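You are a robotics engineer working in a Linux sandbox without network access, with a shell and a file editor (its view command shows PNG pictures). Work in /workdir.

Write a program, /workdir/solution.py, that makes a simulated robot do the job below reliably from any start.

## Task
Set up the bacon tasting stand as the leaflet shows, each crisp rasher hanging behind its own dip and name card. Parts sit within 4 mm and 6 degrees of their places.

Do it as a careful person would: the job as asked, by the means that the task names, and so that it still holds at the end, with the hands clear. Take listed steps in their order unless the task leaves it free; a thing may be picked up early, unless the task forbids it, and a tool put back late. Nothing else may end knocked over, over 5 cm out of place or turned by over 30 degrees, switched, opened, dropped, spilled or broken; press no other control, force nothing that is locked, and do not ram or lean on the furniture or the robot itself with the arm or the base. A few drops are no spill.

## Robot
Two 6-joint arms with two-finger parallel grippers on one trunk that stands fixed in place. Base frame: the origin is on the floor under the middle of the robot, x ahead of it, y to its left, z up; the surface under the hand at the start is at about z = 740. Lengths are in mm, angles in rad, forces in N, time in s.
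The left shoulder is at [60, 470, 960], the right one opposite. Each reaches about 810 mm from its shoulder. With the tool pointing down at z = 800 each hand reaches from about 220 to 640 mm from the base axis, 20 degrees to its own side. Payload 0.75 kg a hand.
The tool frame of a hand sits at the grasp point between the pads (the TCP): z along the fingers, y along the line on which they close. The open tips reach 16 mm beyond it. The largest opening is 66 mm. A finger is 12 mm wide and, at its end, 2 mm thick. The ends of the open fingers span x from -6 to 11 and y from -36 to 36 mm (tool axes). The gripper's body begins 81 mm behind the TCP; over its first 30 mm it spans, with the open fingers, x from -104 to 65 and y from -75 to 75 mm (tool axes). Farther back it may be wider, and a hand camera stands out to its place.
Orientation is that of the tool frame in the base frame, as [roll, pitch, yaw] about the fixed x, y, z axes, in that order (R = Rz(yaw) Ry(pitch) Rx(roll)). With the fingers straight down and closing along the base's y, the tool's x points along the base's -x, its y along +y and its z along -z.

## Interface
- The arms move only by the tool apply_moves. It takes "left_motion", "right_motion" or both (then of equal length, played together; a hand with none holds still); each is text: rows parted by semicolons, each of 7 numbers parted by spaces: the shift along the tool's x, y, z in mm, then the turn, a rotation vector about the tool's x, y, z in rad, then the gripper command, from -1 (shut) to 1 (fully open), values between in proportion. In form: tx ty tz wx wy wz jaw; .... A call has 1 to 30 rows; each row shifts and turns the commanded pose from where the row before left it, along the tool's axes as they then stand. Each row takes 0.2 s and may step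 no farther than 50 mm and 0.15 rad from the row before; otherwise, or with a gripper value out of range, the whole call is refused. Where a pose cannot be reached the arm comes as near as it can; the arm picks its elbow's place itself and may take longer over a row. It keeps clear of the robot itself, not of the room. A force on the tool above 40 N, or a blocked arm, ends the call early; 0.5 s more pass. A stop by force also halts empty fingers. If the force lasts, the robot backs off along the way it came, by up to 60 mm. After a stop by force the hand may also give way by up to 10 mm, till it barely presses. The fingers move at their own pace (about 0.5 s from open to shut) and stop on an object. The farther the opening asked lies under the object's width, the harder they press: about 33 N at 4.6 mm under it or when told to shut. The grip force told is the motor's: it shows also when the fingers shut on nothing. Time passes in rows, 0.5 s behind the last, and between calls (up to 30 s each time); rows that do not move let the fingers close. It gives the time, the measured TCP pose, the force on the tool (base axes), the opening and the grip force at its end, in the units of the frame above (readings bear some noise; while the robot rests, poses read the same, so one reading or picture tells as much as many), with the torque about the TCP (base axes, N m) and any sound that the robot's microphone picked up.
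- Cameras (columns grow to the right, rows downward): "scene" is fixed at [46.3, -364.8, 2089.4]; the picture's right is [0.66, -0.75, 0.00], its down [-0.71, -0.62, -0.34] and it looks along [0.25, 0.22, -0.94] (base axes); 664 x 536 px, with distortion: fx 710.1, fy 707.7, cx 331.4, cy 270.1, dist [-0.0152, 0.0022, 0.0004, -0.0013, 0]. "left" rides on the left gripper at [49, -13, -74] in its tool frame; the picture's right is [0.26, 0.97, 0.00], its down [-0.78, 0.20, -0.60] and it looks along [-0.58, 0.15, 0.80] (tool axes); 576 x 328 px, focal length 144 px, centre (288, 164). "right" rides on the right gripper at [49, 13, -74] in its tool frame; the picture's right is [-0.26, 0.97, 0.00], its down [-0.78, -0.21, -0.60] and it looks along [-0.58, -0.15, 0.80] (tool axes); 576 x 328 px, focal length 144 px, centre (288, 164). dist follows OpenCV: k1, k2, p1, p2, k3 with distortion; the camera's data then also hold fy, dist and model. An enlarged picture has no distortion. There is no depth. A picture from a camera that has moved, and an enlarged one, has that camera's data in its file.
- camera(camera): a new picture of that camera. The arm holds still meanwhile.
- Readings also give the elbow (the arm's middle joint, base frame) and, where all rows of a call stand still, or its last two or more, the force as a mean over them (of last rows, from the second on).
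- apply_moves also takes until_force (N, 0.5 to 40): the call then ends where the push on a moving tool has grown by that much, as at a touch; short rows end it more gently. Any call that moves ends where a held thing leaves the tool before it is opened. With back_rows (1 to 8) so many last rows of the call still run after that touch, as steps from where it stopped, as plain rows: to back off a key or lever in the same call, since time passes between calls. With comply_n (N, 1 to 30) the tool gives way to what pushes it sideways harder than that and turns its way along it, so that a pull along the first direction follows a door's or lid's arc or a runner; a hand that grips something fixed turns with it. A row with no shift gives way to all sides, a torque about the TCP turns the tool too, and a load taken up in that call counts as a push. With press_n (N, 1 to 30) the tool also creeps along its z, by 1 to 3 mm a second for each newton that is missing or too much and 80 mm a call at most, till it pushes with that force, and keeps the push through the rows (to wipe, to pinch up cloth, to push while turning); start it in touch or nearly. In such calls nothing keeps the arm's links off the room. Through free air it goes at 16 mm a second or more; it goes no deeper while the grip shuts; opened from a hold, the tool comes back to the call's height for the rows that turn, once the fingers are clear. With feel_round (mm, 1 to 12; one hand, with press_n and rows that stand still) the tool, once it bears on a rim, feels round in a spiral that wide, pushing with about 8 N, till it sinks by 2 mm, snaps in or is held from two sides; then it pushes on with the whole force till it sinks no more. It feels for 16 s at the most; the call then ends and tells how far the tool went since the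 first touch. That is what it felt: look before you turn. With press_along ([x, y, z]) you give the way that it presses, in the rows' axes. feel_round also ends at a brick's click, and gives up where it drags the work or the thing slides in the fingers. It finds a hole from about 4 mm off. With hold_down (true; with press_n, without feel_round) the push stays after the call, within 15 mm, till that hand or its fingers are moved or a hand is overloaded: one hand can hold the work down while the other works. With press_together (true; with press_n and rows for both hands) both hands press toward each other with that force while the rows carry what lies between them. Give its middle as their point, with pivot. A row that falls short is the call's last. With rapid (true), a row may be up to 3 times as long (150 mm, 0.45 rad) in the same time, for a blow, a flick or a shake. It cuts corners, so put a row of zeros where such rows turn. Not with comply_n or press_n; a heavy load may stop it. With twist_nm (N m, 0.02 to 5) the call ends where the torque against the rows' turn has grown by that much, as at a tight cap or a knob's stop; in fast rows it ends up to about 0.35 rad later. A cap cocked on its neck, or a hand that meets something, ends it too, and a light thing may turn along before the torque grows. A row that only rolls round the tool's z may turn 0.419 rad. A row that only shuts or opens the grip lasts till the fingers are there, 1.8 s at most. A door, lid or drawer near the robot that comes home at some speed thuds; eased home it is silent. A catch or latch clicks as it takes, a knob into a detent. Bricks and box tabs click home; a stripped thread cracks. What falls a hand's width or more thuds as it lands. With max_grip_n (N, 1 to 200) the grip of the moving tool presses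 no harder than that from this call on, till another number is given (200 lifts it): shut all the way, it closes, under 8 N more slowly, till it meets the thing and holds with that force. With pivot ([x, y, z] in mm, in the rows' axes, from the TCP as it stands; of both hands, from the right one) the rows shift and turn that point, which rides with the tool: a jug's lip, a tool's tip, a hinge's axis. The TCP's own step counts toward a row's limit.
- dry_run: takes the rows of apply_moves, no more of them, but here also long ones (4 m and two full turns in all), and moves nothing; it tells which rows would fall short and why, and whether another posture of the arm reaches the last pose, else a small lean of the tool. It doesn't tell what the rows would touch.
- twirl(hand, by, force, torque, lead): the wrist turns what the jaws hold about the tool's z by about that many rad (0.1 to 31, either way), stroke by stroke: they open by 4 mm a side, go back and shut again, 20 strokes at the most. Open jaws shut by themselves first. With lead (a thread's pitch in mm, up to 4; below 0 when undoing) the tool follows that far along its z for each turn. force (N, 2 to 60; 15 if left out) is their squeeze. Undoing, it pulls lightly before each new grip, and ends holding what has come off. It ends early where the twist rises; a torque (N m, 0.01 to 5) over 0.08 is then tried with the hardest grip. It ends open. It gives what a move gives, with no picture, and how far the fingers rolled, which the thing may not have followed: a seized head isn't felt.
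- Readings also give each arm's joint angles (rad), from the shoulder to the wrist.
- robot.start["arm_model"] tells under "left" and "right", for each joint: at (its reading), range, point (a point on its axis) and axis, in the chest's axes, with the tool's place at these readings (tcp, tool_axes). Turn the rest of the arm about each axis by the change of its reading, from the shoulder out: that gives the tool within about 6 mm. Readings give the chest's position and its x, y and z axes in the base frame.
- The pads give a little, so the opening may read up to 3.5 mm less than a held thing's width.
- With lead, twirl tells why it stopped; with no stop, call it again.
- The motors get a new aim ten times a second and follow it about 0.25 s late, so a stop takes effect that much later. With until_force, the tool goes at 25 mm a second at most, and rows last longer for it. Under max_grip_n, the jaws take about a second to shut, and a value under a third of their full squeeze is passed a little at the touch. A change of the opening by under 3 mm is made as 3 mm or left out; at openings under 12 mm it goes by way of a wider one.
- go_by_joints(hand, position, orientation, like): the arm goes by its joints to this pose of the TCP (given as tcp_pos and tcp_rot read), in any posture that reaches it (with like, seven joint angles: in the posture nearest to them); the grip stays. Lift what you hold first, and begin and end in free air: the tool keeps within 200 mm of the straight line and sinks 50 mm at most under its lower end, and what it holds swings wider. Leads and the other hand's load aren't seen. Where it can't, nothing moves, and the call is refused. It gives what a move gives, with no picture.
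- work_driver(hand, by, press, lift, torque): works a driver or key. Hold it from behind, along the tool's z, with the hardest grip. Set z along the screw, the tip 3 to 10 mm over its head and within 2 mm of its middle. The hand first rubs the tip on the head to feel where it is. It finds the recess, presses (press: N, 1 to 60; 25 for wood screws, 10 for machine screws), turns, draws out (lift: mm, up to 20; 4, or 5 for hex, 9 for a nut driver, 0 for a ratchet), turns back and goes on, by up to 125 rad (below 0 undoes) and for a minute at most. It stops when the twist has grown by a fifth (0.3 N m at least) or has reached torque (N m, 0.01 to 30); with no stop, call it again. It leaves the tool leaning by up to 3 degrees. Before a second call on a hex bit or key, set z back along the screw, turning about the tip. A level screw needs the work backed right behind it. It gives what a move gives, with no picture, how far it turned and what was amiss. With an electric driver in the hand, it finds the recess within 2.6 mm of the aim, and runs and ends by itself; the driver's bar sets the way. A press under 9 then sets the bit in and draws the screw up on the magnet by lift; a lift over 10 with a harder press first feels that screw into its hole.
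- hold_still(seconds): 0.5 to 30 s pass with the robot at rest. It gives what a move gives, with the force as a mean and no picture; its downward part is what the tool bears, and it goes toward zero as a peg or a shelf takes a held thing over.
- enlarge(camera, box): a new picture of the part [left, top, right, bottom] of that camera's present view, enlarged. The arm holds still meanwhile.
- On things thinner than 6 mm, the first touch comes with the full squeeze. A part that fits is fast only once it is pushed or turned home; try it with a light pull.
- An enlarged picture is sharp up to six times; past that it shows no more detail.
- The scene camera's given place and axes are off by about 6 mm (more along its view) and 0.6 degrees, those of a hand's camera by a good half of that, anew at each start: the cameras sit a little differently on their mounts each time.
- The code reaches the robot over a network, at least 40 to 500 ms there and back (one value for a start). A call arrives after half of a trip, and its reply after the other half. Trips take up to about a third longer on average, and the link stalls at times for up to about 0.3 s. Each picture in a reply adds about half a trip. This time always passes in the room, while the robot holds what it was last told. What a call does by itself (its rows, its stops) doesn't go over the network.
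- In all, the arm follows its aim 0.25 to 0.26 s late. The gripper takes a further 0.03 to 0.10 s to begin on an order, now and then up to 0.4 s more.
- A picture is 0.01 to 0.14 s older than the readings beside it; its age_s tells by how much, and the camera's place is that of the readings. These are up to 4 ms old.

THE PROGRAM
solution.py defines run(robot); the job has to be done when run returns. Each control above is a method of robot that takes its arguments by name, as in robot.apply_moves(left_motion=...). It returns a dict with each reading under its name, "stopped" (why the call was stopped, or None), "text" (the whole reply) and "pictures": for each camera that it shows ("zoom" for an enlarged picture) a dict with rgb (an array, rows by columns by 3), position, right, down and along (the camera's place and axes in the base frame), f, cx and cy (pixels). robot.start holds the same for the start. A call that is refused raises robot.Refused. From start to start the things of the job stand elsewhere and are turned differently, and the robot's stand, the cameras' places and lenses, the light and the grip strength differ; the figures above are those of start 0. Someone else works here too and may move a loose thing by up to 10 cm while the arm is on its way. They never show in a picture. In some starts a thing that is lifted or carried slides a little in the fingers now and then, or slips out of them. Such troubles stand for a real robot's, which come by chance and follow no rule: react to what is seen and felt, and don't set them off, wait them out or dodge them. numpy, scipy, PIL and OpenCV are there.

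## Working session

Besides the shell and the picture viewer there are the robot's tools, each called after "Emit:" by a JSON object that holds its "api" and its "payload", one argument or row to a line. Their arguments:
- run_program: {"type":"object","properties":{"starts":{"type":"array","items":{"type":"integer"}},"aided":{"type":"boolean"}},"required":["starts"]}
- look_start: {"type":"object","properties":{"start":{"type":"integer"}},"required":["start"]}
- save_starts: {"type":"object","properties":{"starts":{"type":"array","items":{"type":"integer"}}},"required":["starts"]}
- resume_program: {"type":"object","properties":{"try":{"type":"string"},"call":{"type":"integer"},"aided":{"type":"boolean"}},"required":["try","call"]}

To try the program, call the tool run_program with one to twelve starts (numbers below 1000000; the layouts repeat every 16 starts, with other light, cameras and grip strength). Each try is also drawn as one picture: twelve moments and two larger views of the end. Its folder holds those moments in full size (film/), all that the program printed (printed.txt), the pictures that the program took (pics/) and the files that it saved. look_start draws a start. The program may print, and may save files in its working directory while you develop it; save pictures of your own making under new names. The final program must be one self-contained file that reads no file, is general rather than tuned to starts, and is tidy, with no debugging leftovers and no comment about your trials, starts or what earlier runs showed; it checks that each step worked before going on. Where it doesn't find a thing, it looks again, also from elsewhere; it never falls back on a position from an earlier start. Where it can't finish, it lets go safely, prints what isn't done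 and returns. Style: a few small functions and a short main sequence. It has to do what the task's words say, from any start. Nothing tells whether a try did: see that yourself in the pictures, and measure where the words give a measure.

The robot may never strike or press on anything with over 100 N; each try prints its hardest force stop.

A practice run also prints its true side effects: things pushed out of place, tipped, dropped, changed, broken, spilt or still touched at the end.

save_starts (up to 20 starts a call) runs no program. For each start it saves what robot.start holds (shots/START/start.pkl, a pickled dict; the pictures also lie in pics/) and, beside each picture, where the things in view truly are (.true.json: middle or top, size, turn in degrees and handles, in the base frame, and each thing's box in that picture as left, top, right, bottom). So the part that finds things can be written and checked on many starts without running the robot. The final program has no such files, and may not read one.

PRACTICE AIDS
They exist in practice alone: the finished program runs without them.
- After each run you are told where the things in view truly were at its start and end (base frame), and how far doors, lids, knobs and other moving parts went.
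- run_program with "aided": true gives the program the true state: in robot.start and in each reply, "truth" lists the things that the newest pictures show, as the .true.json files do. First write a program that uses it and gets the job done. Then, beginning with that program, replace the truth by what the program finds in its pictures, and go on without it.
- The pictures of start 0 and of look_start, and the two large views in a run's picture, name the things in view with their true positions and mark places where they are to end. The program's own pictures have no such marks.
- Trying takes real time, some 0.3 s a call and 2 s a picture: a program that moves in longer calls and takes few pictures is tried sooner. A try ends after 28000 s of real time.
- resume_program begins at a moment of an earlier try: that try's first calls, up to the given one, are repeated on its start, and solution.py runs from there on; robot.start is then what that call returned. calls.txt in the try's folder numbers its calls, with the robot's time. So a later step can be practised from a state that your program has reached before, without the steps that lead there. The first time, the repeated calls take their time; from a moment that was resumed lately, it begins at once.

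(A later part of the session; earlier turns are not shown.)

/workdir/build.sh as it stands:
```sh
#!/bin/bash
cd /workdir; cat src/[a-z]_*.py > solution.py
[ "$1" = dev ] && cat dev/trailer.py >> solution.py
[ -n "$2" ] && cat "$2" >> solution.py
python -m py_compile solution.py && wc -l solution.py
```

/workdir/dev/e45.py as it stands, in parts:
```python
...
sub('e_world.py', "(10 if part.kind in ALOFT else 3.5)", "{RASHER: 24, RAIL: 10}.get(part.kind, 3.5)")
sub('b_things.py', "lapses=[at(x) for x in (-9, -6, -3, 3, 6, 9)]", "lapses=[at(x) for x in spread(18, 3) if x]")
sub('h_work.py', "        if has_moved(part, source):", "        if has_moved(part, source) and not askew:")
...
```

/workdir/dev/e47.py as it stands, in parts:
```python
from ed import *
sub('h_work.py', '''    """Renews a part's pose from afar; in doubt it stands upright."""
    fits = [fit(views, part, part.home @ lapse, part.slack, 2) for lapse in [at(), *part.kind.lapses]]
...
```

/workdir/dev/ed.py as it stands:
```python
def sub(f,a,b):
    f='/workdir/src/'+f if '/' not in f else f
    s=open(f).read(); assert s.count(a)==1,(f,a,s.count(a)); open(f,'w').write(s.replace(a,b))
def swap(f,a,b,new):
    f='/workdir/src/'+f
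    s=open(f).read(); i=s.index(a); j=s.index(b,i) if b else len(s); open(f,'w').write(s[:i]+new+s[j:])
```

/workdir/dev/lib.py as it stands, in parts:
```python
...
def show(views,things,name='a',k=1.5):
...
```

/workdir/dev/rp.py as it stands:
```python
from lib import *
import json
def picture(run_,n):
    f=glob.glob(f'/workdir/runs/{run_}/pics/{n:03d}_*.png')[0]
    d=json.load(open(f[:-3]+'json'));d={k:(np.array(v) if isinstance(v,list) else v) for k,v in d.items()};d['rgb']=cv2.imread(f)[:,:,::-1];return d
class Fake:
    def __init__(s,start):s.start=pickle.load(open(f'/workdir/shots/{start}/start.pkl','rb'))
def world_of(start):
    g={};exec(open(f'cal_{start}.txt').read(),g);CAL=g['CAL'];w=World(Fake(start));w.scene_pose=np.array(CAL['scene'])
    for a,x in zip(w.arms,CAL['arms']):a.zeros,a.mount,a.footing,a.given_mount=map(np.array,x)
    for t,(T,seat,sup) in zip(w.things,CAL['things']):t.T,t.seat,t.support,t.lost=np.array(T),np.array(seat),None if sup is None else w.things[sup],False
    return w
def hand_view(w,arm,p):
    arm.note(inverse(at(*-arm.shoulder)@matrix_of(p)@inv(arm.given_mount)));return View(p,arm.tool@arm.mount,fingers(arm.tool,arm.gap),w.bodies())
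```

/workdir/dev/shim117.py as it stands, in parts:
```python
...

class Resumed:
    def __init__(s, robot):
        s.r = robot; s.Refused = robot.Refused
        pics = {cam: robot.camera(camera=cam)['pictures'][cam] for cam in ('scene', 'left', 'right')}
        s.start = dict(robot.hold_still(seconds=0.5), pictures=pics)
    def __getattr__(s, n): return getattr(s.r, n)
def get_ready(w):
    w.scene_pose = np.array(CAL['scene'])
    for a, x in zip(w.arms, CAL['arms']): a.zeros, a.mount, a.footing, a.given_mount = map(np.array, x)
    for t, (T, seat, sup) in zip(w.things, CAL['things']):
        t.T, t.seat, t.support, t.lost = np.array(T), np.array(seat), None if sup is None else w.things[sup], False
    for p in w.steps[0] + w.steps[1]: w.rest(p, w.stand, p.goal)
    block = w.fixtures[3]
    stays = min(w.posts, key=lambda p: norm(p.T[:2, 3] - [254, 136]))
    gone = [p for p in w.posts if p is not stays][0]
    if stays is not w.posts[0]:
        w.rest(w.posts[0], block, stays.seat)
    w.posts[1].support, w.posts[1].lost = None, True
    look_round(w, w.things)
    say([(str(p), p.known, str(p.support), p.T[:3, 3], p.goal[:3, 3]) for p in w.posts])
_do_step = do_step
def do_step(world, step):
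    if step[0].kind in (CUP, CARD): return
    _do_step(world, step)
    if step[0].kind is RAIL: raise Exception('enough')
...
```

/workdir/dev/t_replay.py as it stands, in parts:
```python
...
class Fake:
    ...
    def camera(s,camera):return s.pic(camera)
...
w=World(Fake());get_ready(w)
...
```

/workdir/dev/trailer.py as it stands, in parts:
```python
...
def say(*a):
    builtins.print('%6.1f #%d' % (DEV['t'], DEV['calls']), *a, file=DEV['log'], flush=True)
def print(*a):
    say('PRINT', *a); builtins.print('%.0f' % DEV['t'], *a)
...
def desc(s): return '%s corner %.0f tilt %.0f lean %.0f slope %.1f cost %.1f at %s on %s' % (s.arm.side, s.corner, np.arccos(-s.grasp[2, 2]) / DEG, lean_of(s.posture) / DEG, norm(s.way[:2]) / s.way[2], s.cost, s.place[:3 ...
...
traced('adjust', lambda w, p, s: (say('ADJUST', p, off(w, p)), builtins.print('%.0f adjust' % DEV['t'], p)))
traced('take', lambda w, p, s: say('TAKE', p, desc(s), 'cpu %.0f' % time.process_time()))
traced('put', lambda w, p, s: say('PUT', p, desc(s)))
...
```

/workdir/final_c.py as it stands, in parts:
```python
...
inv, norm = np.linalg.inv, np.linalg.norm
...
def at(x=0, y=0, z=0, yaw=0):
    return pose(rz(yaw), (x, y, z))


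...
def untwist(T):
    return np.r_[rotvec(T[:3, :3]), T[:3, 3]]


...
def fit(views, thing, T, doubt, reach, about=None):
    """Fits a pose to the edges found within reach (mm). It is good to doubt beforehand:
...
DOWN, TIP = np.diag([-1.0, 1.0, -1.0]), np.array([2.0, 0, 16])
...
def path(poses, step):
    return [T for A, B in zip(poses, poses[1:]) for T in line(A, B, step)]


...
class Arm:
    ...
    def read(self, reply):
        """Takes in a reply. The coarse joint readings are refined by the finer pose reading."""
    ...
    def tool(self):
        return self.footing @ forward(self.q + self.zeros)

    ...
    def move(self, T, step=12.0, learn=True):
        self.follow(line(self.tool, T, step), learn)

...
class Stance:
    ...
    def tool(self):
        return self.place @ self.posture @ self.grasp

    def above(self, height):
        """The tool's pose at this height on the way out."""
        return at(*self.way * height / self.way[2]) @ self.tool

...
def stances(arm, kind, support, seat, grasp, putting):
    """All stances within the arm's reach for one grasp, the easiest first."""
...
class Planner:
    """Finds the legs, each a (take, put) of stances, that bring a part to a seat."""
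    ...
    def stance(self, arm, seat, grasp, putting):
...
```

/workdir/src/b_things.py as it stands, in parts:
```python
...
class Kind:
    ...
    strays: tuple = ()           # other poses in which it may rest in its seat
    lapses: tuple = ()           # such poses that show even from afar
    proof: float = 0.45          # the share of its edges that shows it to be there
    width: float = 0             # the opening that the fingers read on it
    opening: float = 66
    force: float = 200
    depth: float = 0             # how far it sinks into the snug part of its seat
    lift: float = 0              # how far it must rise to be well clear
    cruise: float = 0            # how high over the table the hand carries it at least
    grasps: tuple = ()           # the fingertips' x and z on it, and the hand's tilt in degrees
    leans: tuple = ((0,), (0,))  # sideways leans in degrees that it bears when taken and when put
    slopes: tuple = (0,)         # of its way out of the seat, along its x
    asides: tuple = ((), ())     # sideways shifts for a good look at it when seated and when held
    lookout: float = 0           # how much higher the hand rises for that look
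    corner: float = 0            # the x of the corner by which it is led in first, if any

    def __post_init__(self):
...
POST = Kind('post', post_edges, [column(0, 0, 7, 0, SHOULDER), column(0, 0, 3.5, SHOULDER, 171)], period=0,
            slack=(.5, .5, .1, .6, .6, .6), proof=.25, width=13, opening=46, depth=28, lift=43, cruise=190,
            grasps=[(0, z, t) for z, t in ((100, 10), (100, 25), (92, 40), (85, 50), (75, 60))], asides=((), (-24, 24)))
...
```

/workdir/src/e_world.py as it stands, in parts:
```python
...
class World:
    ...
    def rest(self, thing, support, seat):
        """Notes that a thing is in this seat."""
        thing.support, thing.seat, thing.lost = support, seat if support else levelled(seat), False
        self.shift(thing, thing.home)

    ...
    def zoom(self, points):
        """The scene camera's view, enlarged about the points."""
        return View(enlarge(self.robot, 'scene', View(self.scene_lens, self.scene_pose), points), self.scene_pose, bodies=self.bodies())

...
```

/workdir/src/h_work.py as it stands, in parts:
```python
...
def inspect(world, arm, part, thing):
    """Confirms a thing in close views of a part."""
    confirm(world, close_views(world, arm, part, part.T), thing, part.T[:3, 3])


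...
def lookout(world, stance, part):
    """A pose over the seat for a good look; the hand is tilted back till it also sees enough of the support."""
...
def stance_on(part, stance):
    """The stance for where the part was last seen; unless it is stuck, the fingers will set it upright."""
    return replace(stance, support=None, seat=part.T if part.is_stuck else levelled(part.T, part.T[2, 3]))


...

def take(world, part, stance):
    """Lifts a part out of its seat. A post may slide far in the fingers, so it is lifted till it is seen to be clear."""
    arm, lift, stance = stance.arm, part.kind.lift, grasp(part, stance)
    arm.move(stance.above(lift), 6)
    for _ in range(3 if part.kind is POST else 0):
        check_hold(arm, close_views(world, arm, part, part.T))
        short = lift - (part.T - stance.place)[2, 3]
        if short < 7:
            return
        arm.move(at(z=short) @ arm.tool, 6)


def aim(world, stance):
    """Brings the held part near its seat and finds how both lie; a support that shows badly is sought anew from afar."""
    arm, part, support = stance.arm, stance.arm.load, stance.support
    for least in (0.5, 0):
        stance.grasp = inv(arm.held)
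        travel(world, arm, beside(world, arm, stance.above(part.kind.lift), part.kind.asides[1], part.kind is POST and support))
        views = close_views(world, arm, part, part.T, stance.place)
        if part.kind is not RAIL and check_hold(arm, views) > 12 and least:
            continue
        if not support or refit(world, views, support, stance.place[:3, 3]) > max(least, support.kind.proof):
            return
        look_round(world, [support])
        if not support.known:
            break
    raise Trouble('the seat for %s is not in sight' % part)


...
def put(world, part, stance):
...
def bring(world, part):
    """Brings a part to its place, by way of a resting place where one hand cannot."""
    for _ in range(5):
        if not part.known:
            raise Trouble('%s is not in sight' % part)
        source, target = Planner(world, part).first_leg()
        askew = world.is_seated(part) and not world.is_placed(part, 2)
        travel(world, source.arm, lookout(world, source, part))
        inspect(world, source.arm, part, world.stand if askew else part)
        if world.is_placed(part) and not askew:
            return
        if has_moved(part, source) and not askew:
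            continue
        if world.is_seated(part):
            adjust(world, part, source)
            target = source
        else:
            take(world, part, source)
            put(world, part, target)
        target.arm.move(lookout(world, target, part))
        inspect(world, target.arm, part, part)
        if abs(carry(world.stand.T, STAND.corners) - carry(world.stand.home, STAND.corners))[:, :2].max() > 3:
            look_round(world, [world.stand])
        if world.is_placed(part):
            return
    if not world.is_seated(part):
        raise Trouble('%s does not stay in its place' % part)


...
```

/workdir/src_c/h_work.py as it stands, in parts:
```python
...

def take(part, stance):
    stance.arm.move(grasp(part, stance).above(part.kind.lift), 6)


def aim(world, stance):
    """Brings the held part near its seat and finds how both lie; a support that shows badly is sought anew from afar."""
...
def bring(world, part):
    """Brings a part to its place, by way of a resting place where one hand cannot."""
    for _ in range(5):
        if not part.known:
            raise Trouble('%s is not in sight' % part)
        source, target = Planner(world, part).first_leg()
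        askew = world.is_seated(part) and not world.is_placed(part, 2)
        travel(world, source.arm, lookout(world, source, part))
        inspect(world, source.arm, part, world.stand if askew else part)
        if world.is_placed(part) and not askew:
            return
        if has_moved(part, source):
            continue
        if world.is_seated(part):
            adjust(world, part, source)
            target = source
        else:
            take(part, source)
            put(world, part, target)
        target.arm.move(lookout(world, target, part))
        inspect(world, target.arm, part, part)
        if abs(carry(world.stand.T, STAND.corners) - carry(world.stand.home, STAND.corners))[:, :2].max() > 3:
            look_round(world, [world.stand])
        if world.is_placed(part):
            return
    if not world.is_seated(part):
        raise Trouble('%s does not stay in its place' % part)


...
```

View /workdir/tmp/b.png

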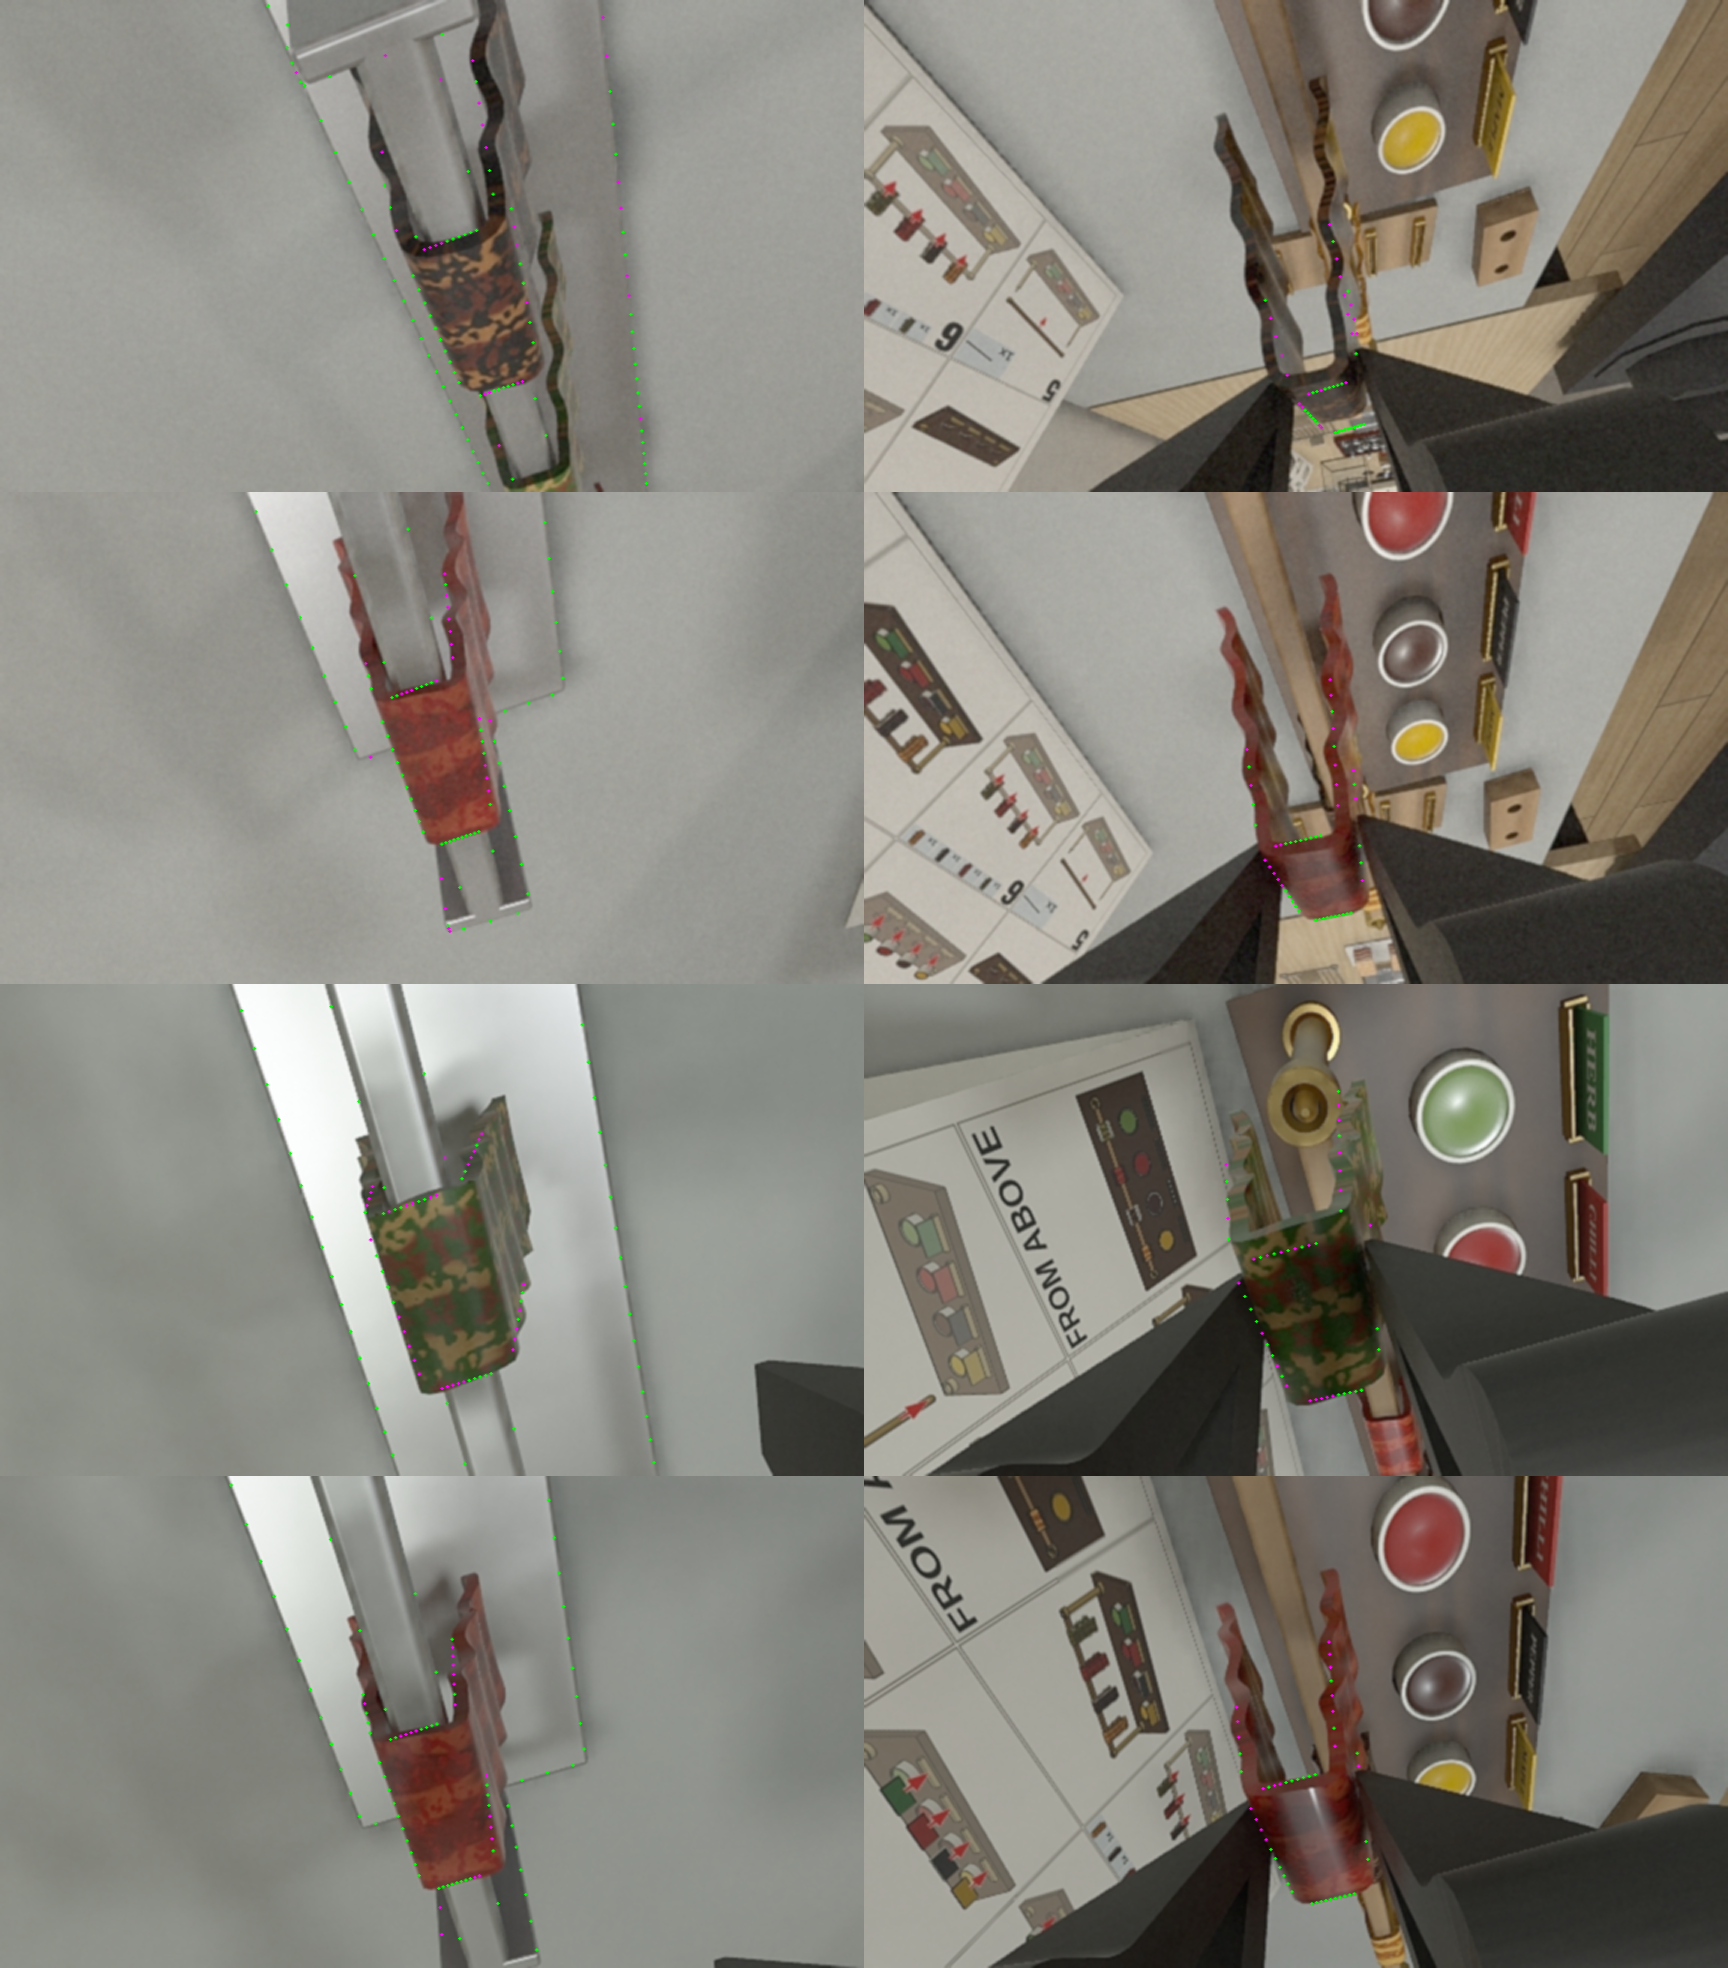

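```bash
cd /workdir && cat > dev/mkshim.py <<'EOF'
import sys
s=sys.argv[1]
common='\n\n'+open(f'/workdir/dev/cal_{s}.txt').read()+'''
class Resumed:
    def __init__(s, robot):
        s.r = robot; s.Refused = robot.Refused
        pics = {cam: robot.camera(camera=cam)['pictures'][cam] for cam in ('scene', 'left', 'right')}
        s.start = dict(robot.hold_still(seconds=0.5), pictures=pics)
    def __getattr__(s, n): return getattr(s.r, n)
def load_cal(w):
    w.scene_pose = np.array(CAL['scene'])
    for a, x in zip(w.arms, CAL['arms']): a.zeros, a.mount, a.footing, a.given_mount = map(np.array, x)
    for t, (T, seat, sup) in zip(w.things, CAL['things']):
        t.T, t.seat, t.support, t.lost = np.array(T), np.array(seat), None if sup is None else w.things[sup], False
_run2 = run
def run(robot): _run2(Resumed(robot))
'''
body={'123':'''
def get_ready(w):
    global grasp
    load_cal(w); arm = w.arms[1]
    for p in w.steps[0] + w.steps[1]: w.rest(p, w.stand, p.goal)
    held = min(w.posts, key=lambda p: norm((p.T - arm.tool @ at(*TIP))[:2, 3])); part = w.posts[0]
    w.rest(part, held.support, held.seat); w.rest(w.posts[1], w.stand, w.posts[1].goal); pl = Planner(w, part)
    opts = [(s, g) for g in POST.grasps for s in stances(arm, POST, part.support, part.seat, g, False)]
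    source, g = min(opts, key=lambda o: norm(untwist(inv(o[0].above(43)) @ arm.tool) * [200, 200, 200, 1, 1, 1]))
    say('stance', g, desc(source), untwist(inv(source.above(43)) @ arm.tool)); target = pl.stance(arm, (w.stand, part.goal), g, True)
    old = grasp
    def grasp(part, stance):
        arm.origin, arm.opening, arm.load, arm.held, part.support = stance, 0, part, inv(stance.grasp), None
        return stance_on(part, stance)
    take(w, part, source); grasp = old
    put(w, part, target); arm.move(lookout(w, target, part)); inspect(w, arm, part, part)
    raise Exception('enough')
''','133':'''
def get_ready(w):
    load_cal(w)
    for p in w.parts: w.rest(p, w.stand, p.goal)
    w.steps = w.steps[-1:]
    global place_all
    old = place_all
    def place_all(world, parts):
        global place_all
        place_all = old
'''}[s]
open('/workdir/dev/shim.py','w').write(common+body)
EOF
python dev/mkshim.py 123 && ./build.sh dev dev/shim.py; (cd dev; cp cal_124.txt cal_124_old.txt; OMP_NUM_THREADS=1 python t_replay.py 044_start124 124 > ../tmp/replay_124.txt 2>&1 &) ; tail -32 runs/044_start133/calls.txt | tr '\n' ';'
```

```text
1757 solution.py
627 1645.9 s apply_moves;628 1647.9 s apply_moves;629 1650.3 s apply_moves;630 1653.1 s apply_moves;631 1653.6 s camera;632 1654.3 s enlarge;633 1662.0 s apply_moves;634 1666.6 s apply_moves;635 1667.1 s enlarge;636 1667.8 s enlarge;637 1676.7 s apply_moves;638 1681.3 s apply_moves;639 1681.7 s camera;640 1682.4 s enlarge;641 1690.0 s apply_moves;642 1694.6 s apply_moves;643 1695.1 s enlarge;644 1696.0 s enlarge;645 1704.6 s apply_moves;646 1709.3 s apply_moves;647 1709.7 s camera;648 1710.4 s enlarge;649 1717.8 s apply_moves;650 1722.4 s apply_moves;651 1722.8 s enlarge;652 1723.5 s enlarge;653 1731.5 s apply_moves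;654 1736.2 s apply_moves;655 1736.7 s camera;656 1737.4 s enlarge;657 1744.9 s apply_moves;658 1749.4 s apply_moves;
```

Emit:
{"api": "resume_program", "payload": {
  "try": "044_start123",
  "call": 473,
  "aided": true
}}

```text
start 123: the program ran to its end; ended at 1234 s after 28 calls; force stops 0; side effects: none; picture: runs/046_start123/film.png
truly, at the start (base frame, mm): walnut tasting stand middle [399.0, -165.0, 758.0], turned -94.0 degrees; brass post middle [216.0, 134.0, 829.0], turned -91.0 degrees; brass post middle [214.0, 80.0, 829.0], turned -91.0 degrees; bacon rail middle [536.0, -164.0, 747.0], turned -90.0 degrees; crisp maple rasher middle [434.0, -486.0, 815.0], turned 27.0 degrees; mustard cup middle [648.0, 195.0, 758.0], turned 26.0 degrees; maple name card middle [437.0, 117.0, 774.0], turned -85.0 degrees; crisp pepper rasher middle [324.0, -542.0, 815.0], turned 27.0 degrees; barbecue sauce cup middle [488.0, 204.0, 758.0], turned -96.0 degrees; pepper name card middle [342.0, 110.0, 774.0], turned -85.0 degrees; crisp chilli rasher middle [489.0, -457.0, 815.0], turned 27.0 degrees; ketchup cup middle [250.0, 214.0, 758.0], turned 115.0 degrees; chilli name card middle [389.0, 114.0, 774.0], turned -85.0 degrees; crisp herb rasher middle [379.0, -514.0, 815.0], turned 27.0 degrees; herb dip cup middle [338.0, 248.0, 758.0], turned 57.0 degrees; herb name card middle [294.0, 106.0, 774.0], turned -85.0 degrees
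truly, at the end (base frame, mm): walnut tasting stand middle [399.0, -165.0, 758.0], turned -94.0 degrees; brass post middle [437.0, -336.0, 833.0], turned -49.0 degrees; brass post middle [461.0, 0.0, 833.0], turned 168.0 degrees; bacon rail middle [536.0, -164.0, 747.0], turned -90.0 degrees; crisp maple rasher middle [434.0, -486.0, 815.0], turned 27.0 degrees; mustard cup middle [396.0, -45.0, 766.0], turned 12.0 degrees; maple name card middle [339.0, -41.0, 784.0], turned -94.0 degrees; crisp pepper rasher middle [324.0, -542.0, 815.0], turned 27.0 degrees; barbecue sauce cup middle [391.0, -125.0, 766.0], turned -160.0 degrees; pepper name card middle [334.0, -120.0, 784.0], turned -94.0 degrees; crisp chilli rasher middle [489.0, -457.0, 815.0], turned 27.0 degrees; chilli name card middle [328.0, -200.0, 784.0], turned -94.0 degrees; crisp herb rasher middle [379.0, -514.0, 815.0], turned 27.0 degrees; herb dip cup middle [380.0, -284.0, 766.0], turned -132.0 degrees; card holder middle [366.0, 111.0, 752.0], turned -85.0 degrees; post block middle [215.0, 106.0, 755.0], turned -91.0 degrees
1233 Exception('enough')
```

```bash
cd /workdir; grep -v "  fit " runs/046_start123/dev.txt | cut -c1-230; cat tmp/replay_124.txt; cd dev; python - <<'EOF'
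import numpy as np
exec(open('cal_124.txt').read())
for T,seat,sup in CAL['things'][4:5]+CAL['things'][-4:]:
    T=np.array(T);print(T[:3,3].round(),np.degrees(np.arctan2(T[1,0],T[0,0])).round(),np.array(seat)[:3,3].round(),sup)
EOF
```

```text
   0.0 #0 stance (0, 100, 25) right corner 0 tilt 25 lean 0 slope 0.0 cost 1.2 at [212.   79.7 744. ] on the post block [-0.   0.   0.   3.3 -0.1  4.7]
   0.0 #0 TAKE the first post right corner 0 tilt 25 lean 0 slope 0.0 cost 1.2 at [212.   79.7 744. ] on the post block cpu 1
1192.5 #1        move z 902 miss [ 1.9  1.4 -1.8] [ 0.2 -0.1 -0.5] strain -0.37
1192.5 #3   hold gap 12.9 est-true [-1.2 -2.1 30. ] yaw 0.0 tilt 0 turn [0.7 0.5 0.1] lean 0.6
1192.5 #3 PUT the first post right corner 0 tilt 25 lean 0 slope 0.0 cost 0.5 at [458.1  -2.1 748. ] on the stand
1202.0 #7   hold gap 12.9 est-true [-0.4 -0.4 -2.5] yaw 0.0 tilt 1 turn [-0.5  0.1 -0.1] lean 0.2
1206.0 #10   hold gap 12.9 est-true [-0.1 -0.3 -2.3] yaw 0.0 tilt 1 turn [0.1 0.1 0. ] lean 0.3
1206.0 #10   aim est-true [-2.8 -1.9  0.2] yaw -0.1 tilt 0 v001_aim_first_post
1211.9 #12        move z 932 miss [-1.3 -1.6  1.6] [-0.1  0.3 -0.1] strain -0.54
1213.6 #13        move z 932 miss [ 0.  -1.2 -0.6] [-0.2  0.  -0. ] strain -0.54
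1215.4 #14        move z 932 miss [1.7 1.3 0.7] [ 0.2 -0.3  0. ] strain -0.54
1217.2 #15        move z 932 miss [-1.2 -0.5 -0.3] [-0.1  0.2 -0. ] strain -0.54
1219.0 #16        move z 932 miss [1.6 2.  1.1] [ 0.4 -0.3 -0.1] strain -0.54
1224.6 #18        move z 897 miss [-0.4 -0.7  2. ] [ 0.1 -0.  -0.1] strain -0.51
1224.6 #18   insert True 0 (array([-0.4, -0.7, -0.5]), 'gap', 12.9)
1226.4 #19        move z 899 miss [-0.1  0.   0.1] [0. 0. 0.] strain -0.52
1230.9 #21        move z 954 miss [-1.  -0.1  3.3] [0.2 0.  0.1] strain -0.56
1232.9 #22        move z 954 miss [0.4 1.  0.6] [ 0.2 -0.2  0.1] strain -0.56
1232.9 #24   inspect the first post v002_inspect_first_post est-true [-2.9 -2.7  0.9] yaw 0.0 tilt 0 off [-0.2 -0.  -0.4] lean 0.1
1232.9 #24 PRINT Exception('enough')
1232.9 #24 END cpu 4
[ 442.39 -216.98  740.  ] -93.35728388924532 [array([-0.35,  0.77, -0.35,  0.49, -0.59,  1.54]), array([ 0.07,  0.5 ,  0.08, -0.81, -0.07, -3.02])] []
[ 354. -575.  740.] -10.0 [ 354. -575.  740.] None
[ 385. -580.  856.] -10.0 [ 31.   0. 116.] 4
[ 263. -558.  856.] -10.0 [-93.   0. 116.] 4
[ 446. -591.  856.] -10.0 [ 93.   0. 116.] 4
[ 324. -569.  856.] -10.0 [-31.   0. 116.] 4
```

```bash
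cd /workdir && grep -n "  fit " runs/046_start123/dev.txt | head -5 | cut -c1-200; cd dev; ls ../runs/046_start123/pics | grep png | head -8; cat > t_123b.py <<'EOF'
from rp import *
w=world_of(123);R='046_start123';arm=w.arms[1];part=w.posts[0]
ns=sorted(int(os.path.basename(f)[:3]) for f in glob.glob(f'/workdir/runs/{R}/pics/*zoom.png'));print(ns)
n0=max(int(os.path.basename(f)[:3]) for f in glob.glob(f'/workdir/runs/{R}/pics/*right.png') if int(os.path.basename(f)[:3])<ns[0])
w.rest(w.posts[1],w.stand,w.posts[1].goal)
G=stances(arm,POST,part.support,part.seat,(0,100,25),False)[0].grasp
arm.gap=13;arm.load=part;part.support=None;arm.held=inv(G)
views=[hand_view(w,arm,picture(R,k)) for k in (n0,ns[0])];about=arm.tool@at(*TIP)
for vs in (views,views[:1]):print([(d,round(fit(vs,part,part.T@at(z=-d),(.6,2.6,.5,4.5,.5,4.5),6.5,about).share,2)) for d in range(0,70,7)],fit(vs,part,part.T,(.6,.6,.5,1.1,.5,1.1),3.1,about).share)
part.T=part.T@at(z=-30);show(views,[part])
EOF
sed -i '1a import os' t_123b.py; python t_123b.py
```

```text
4:1192.5 #3      fit the first post 0.28 [1.2 0.1 0.7] [-0.6  0.5  0.2]
5:1192.5 #3      fit the first post 0.32 [ 1.1  0.1 -2.1] [-0.9  2.9  0.3]
8:1202.0 #7      fit the first post 0.37 [ 0.  -0.8  0.8] [ 0.2  0.  -0.1]
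9:1202.0 #7      fit the first post 0.49 [ 1.  -1.3 16.6] [ 0.1  0.3 -0.1]
11:1206.0 #10      fit the first post 0.69 [-0.3 -0.1  0.4] [-0.1  0.1  0. ]
525_scene.png
526_left.png
527_right.png
530_right.png
531_zoom.png
534_right.png
535_zoom.png
537_right.png
[531, 535, 538, 552]
[(0, np.float64(0.32)), (7, np.float64(0.52)), (14, np.float64(0.41)), (21, np.float64(0.47)), (28, np.float64(0.53)), (35, np.float64(0.55)), (42, np.float64(0.46)), (49, np.float64(0.38)), (56, np.float64(0.4)), (63, np.float64(0.36))] 0.2905982905982906
[(0, np.float64(0.46)), (7, np.float64(0.53)), (14, np.float64(0.63)), (21, np.float64(0.47)), (28, np.float64(0.66)), (35, np.float64(0.69)), (42, np.float64(0.56)), (49, np.float64(0.46)), (56, np.float64(0.42)), (63, np.float64(0.36))] 0.46987951807228917
```

View /workdir/tmp/a.png

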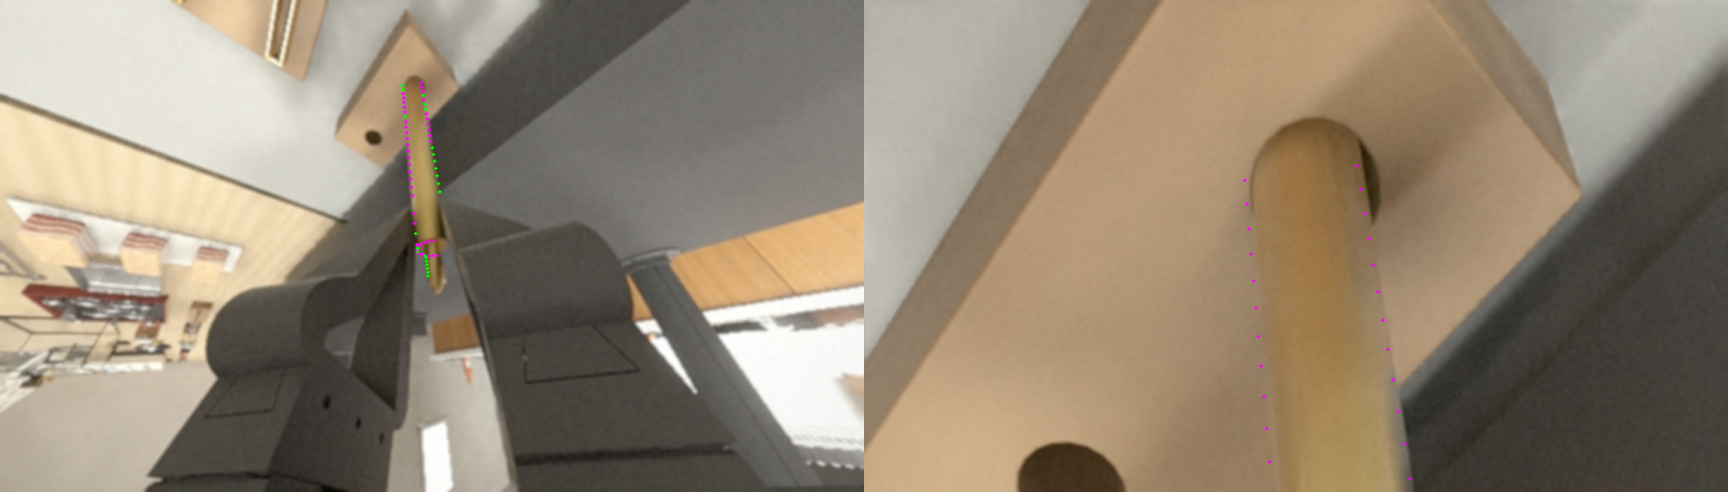

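```bash
cd /workdir/dev && cat > e48.py <<'EOF'
from ed import *
swap('h_work.py','def take(','def aim(','''def take(part, stance):
    stance.arm.move(grasp(part, stance).above(part.kind.lift), 6)


''')
sub('h_work.py', "            take(world, part, source)", "            take(part, source)")
sub('b_things.py', "cruise=190", "cruise=205")
sub('b_things.py', "# how high over the table the hand carries it at least", "# how high the hand must carry it to be clear even if it slides in the fingers")
EOF
python e48.py; sed -i "s/traced('take', lambda w, p, s:/traced('take', lambda p, s:/" trailer.py; cat t_route.py; cat plib.py | head -40; cd ..; ./build.sh; awk 'length > 140 {print FILENAME": "FNR": "length}' solution.py
```

```text
from t_plan import *
for k in map(int,sys.argv[2:]):
    w=world_of(k)
    for step in w.steps[:int(sys.argv[1])]:
        queue=sorted(step,key=lambda p:-norm(w.offset(p)[:2,3]));fails=0
        while queue and fails<6:
            p=queue.pop(0)
            try:
                for leg in range(3):
                    a,b=Planner(w,p).first_leg();arm=a.arm
                    arm.load,arm.held,p.support=p,inv(a.grasp),None;arm.opening=0;arm.gap=p.kind.width
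                    arm.note(arm.angles_at(a.above(p.kind.lift)))
                    goal=beside(w,arm,b.above(p.kind.lift),p.kind.asides[1],b.support if p.kind is POST else None)
                    t0=time.time();way=route(w,arm,goal);t1=time.time()-t0
                    ob=w.obstacles(p);fine=path([arm.tool]+way,4);r=np.array([room(arm,T,ob) for T in fine]);d=np.array([min(norm((T-e)[:3,3]) for e in (arm.tool,goal)) for T in fine])
                    P=np.array([(T@arm.held)[:3,3] for T in way]);s=np.r_[0,np.cumsum(norm(np.diff(P,axis=0),axis=1))]
                    print(k,p.label[:2],p.kind.name,arm.side[0],a.place[:2,3].round(),b.place[:2,3].round(),'n',len(way),'cpu %.1f'%t1,'room %.0f %.0f'%(r.min(),r[d>60].min() if (d>60).any() else 99),'h',np.interp(np.arange(0,s[-1],40),s,P[:,2]-TABLE).astype(int),flush=True)
                    arm.load=None;w.rest(p,b.support,b.seat)
                    if w.is_placed(p):break
            except Trouble as e:print(k,e);queue.append(p);fails+=1
import numpy as np, cv2, pickle, time
from scipy.spatial.transform import Rotation as Rot
np.set_printoptions(precision=2,suppress=True,linewidth=160)
def pose(R,p):
    T=np.eye(4);T[:3,:3]=R;T[:3,3]=p;return T
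def read(r,s): return pose(Rot.from_euler('xyz',r[s+'_tcp_rot']).as_matrix(),r[s+'_tcp_pos'])
def rv(R): return Rot.from_matrix(R).as_rotvec()
def RV(v): return Rot.from_rotvec(v).as_matrix()
DOWN=np.diag([-1.,1,-1])
def tool(p,yaw=0,tilt=0,spin=0):
    return pose(RV([0,0,np.radians(yaw)])@RV([0,-np.radians(tilt),0])@DOWN@RV([0,0,np.radians(spin)]),p)
def rows(A,B,jaw,step=30,turn=0.12):
    w=rv(A[:3,:3].T@B[:3,:3]);d=B[:3,3]-A[:3,3]
    n=max(1,int(np.ceil(max(np.linalg.norm(d)/step,np.linalg.norm(w)/turn))))
    out=[]
    for i in range(n):
        R=A[:3,:3]@RV(w*i/n)
        out.append(' '.join('%.5f'%v for v in [*(R.T@d/n),*(w/n),jaw]))
    return out
class Arm:
    def __init__(s,robot,side):
        s.robot=robot;s.side=side;s.r=robot.start;s.cmd=read(s.r,side);s.jaw=1
    def go(s,T,jaw=None,step=30,**k):
        if jaw is not None:s.jaw=jaw
        rr=rows(s.cmd,T,s.jaw,step)
        for i in range(0,len(rr),30):
            s.r=s.robot.apply_moves(**{s.side+'_motion':';'.join(rr[i:i+30])},**k)
        s.cmd=T.copy()
        return s.r
    def now(s): return read(s.r,s.side)
    def show(s,tag=''):
        N=s.now();print(tag,'t',s.r['time_s'],'cmd',s.cmd[:3,3],'err',N[:3,3]-s.cmd[:3,3],'rot',np.degrees(rv(N[:3,:3]@s.cmd[:3,:3].T)),'F',s.r[s.side+'_force'],'q',s.r[s.side+'_joint angles'],s.r['stopped'])
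LOG=[]
def snap(robot,arm,cam,box=None,tag=''):
    r=robot.enlarge(camera=cam,box=[int(v) for v in box]) if box is not None else robot.camera(camera=cam)
    p=dict(r['pictures']['zoom' if box is not None else cam]);p['cam']=cam;p['tag']=tag
    if arm is not None:
        p['r']={k:v for k,v in arm.r.items() if k not in('pictures','truth','text')};p['cmd']=arm.cmd.copy()
    p['truth']=r.get('truth');LOG.append(p);return p
def proj(p,P):
1577 solution.py
```

```bash
cd /workdir/dev && sed -e 's/for step in w.steps\[:int(sys.argv\[1\])\]:/for p in w.steps[0]+w.steps[1]:w.rest(p,w.stand,p.goal)\n    for step in w.steps[2:3]:/' -e 's/path(\[arm.tool\]+way,4)/path([arm.tool]+way,12)/' t_route.py > t_route2.py && (OMP_NUM_THREADS=1 timeout 50 python t_route2.py 0 0 1 2 3 4 5 6 7 > ../tmp/r1.txt 2>&1 &); OMP_NUM_THREADS=1 timeout 50 python t_route2.py 0 8 9 10 11 12 13 14 15 | cut -c1-170; sleep 2; cut -c1-170 ../tmp/r1.txt
```

```text
8 fi post l [308. 160.] [431. -16.] n 33 cpu 0.3 room 15 21 h [ 61 101 140 176 208 188 155 122  90  88  72]
8 fi post r [431. -16.] [ 518. -340.] n 28 cpu 0.1 room 15 45 h [63 88 88 88 88 88 88 88 88 71]
8 se post r [311. 106.] [431. -16.] n 20 cpu 0.1 room 15 54 h [61 89 89 89 89 89 73]
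9 se post r [317. 155.] [ 489. -286.] n 40 cpu 0.2 room 15 33 h [60 99 99 99 99 99 99 99 99 99 99 99 99 88]
9 fi post l [300. 206.] [507.  49.] n 24 cpu 0.1 room 15 46 h [61 89 89 89 89 89 89 89 56]
10 se post r [368. 189.] [ 544. -235.] n 38 cpu 0.2 room 15 40 h [ 62 102 108 108 108 108 108 108 108 108 108 108 108  83]
10 fi post l [362. 243.] [532. 101.] n 21 cpu 0.1 room 15 45 h [60 88 88 88 88 88 88 54]
11 se post r [214.  80.] [ 437. -336.] n 42 cpu 0.2 room 15 24 h [61 89 89 89 89 89 89 89 89 89 89 89 89 73]
11 fi post l [216. 134.] [461.  -1.] n 23 cpu 0.1 room 15 33 h [61 89 89 89 89 89 89 89 70]
12 se post r [241. -61.] [ 482. -385.] n 33 cpu 0.1 room 15 23 h [60 88 88 88 88 88 88 88 88 88 88 73]
12 fi post r [258. -10.] [500. -50.] n 24 cpu 0.1 room 15 33 h [60 88 88 88 88 88 88 88 59]
13 se post l [318. 175.] [495.  54.] n 30 cpu 0.2 room 15 26 h [60 88 88 88 88 88 88 88 68]
13 se post r [495.  54.] [ 507. -282.] n 29 cpu 0.1 room 15 55 h [63 99 99 99 99 99 99 99 99 99 66]
13 fi post l [330. 122.] [495.  54.] n 18 cpu 0.1 room 15 44 h [60 88 88 88 88 81]
14 se post l [315. 146.] [479.   2.] n 21 cpu 0.2 room 15 29 h [61 89 89 89 89 89 89 55]
14 se post r [479.   2.] [ 488. -334.] n 27 cpu 0.2 room 15 46 h [63 89 89 89 89 89 89 89 89 79]
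14 fi post r [307.  93.] [479.   2.] n 21 cpu 0.1 room 15 46 h [61 89 89 89 89 89 89 58]
15 se post r [255.  74.] [ 552. -403.] n 45 cpu 0.5 room 15 28 h [60 88 88 88 88 88 88 88 88 88 88 88 88 88 88 82]
15 fi post r [265.  21.] [490. -73.] n 25 cpu 0.2 room 15 45 h [60 88 88 88 88 88 88 88 64]
0 se post r [258. 198.] [ 480. -249.] n 42 cpu 0.2 room 15 33 h [60 99 99 99 99 99 99 99 99 99 99 99 99 99 74]
0 fi post l [254. 251.] [456.  86.] n 24 cpu 0.1 room 15 45 h [60 88 88 88 88 88 88 88 56]
1 se post r [340. 132.] [ 518. -252.] n 34 cpu 0.1 room 15 24 h [61 89 89 89 89 89 89 89 89 89 89 84]
1 fi post l [336. 186.] [559.  82.] n 22 cpu 0.1 room 15 28 h [61 89 89 89 89 89 89 80]
2 se post r [290. 208.] [ 513. -239.] n 41 cpu 0.2 room 15 35 h [60 99 99 99 99 99 99 99 99 99 99 99 99 99 71]
2 fi post l [307. 260.] [484.  96.] n 23 cpu 0.1 room 15 46 h [60 88 88 88 88 88 88 78]
3 se post r [263. 175.] [ 409. -308.] n 42 cpu 0.2 room 15 37 h [60 99 99 99 99 99 99 99 99 99 99 99 99 99 85]
3 fi post l [286. 224.] [444.  26.] n 23 cpu 0.1 room 15 45 h [60 88 88 88 88 88 88 88 54]
4 se post r [284. 116.] [ 472. -316.] n 39 cpu 0.1 room 15 24 h [61 89 89 89 89 89 89 89 89 89 89 89 89 65]
4 fi post l [277. 169.] [472.  20.] n 22 cpu 0.1 room 15 45 h [60 88 88 88 88 88 88 63]
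5 se post r [254. 136.] [ 527. -235.] n 37 cpu 0.1 room 15 24 h [61 89 89 89 89 89 89 89 89 89 89 89 86]
5 fi post l [271. 188.] [503. 100.] n 22 cpu 0.1 room 15 35 h [60 88 88 88 88 88 88 81]
6 se post r [243.   6.] [ 459. -421.] n 40 cpu 0.1 room 15 23 h [60 88 88 88 88 88 88 88 88 88 88 88 88 75]
6 fi post r [244.  60.] [535. -94.] n 30 cpu 0.1 room 15 45 h [60 88 88 88 88 88 88 88 88 88 70]
7 se post r [326. 147.] [ 517. -272.] n 39 cpu 0.2 room 15 33 h [60 99 99 99 99 99 99 99 99 99 99 99 99 71]
7 fi post l [304. 197.] [517.  64.] n 22 cpu 0.1 room 15 45 h [60 88 88 88 88 88 88 67]
```

```bash
cd /workdir && ./build.sh && cp solution.py final_d.py && rm -rf src_d && cp -r src src_d
```

```text
1577 solution.py
```

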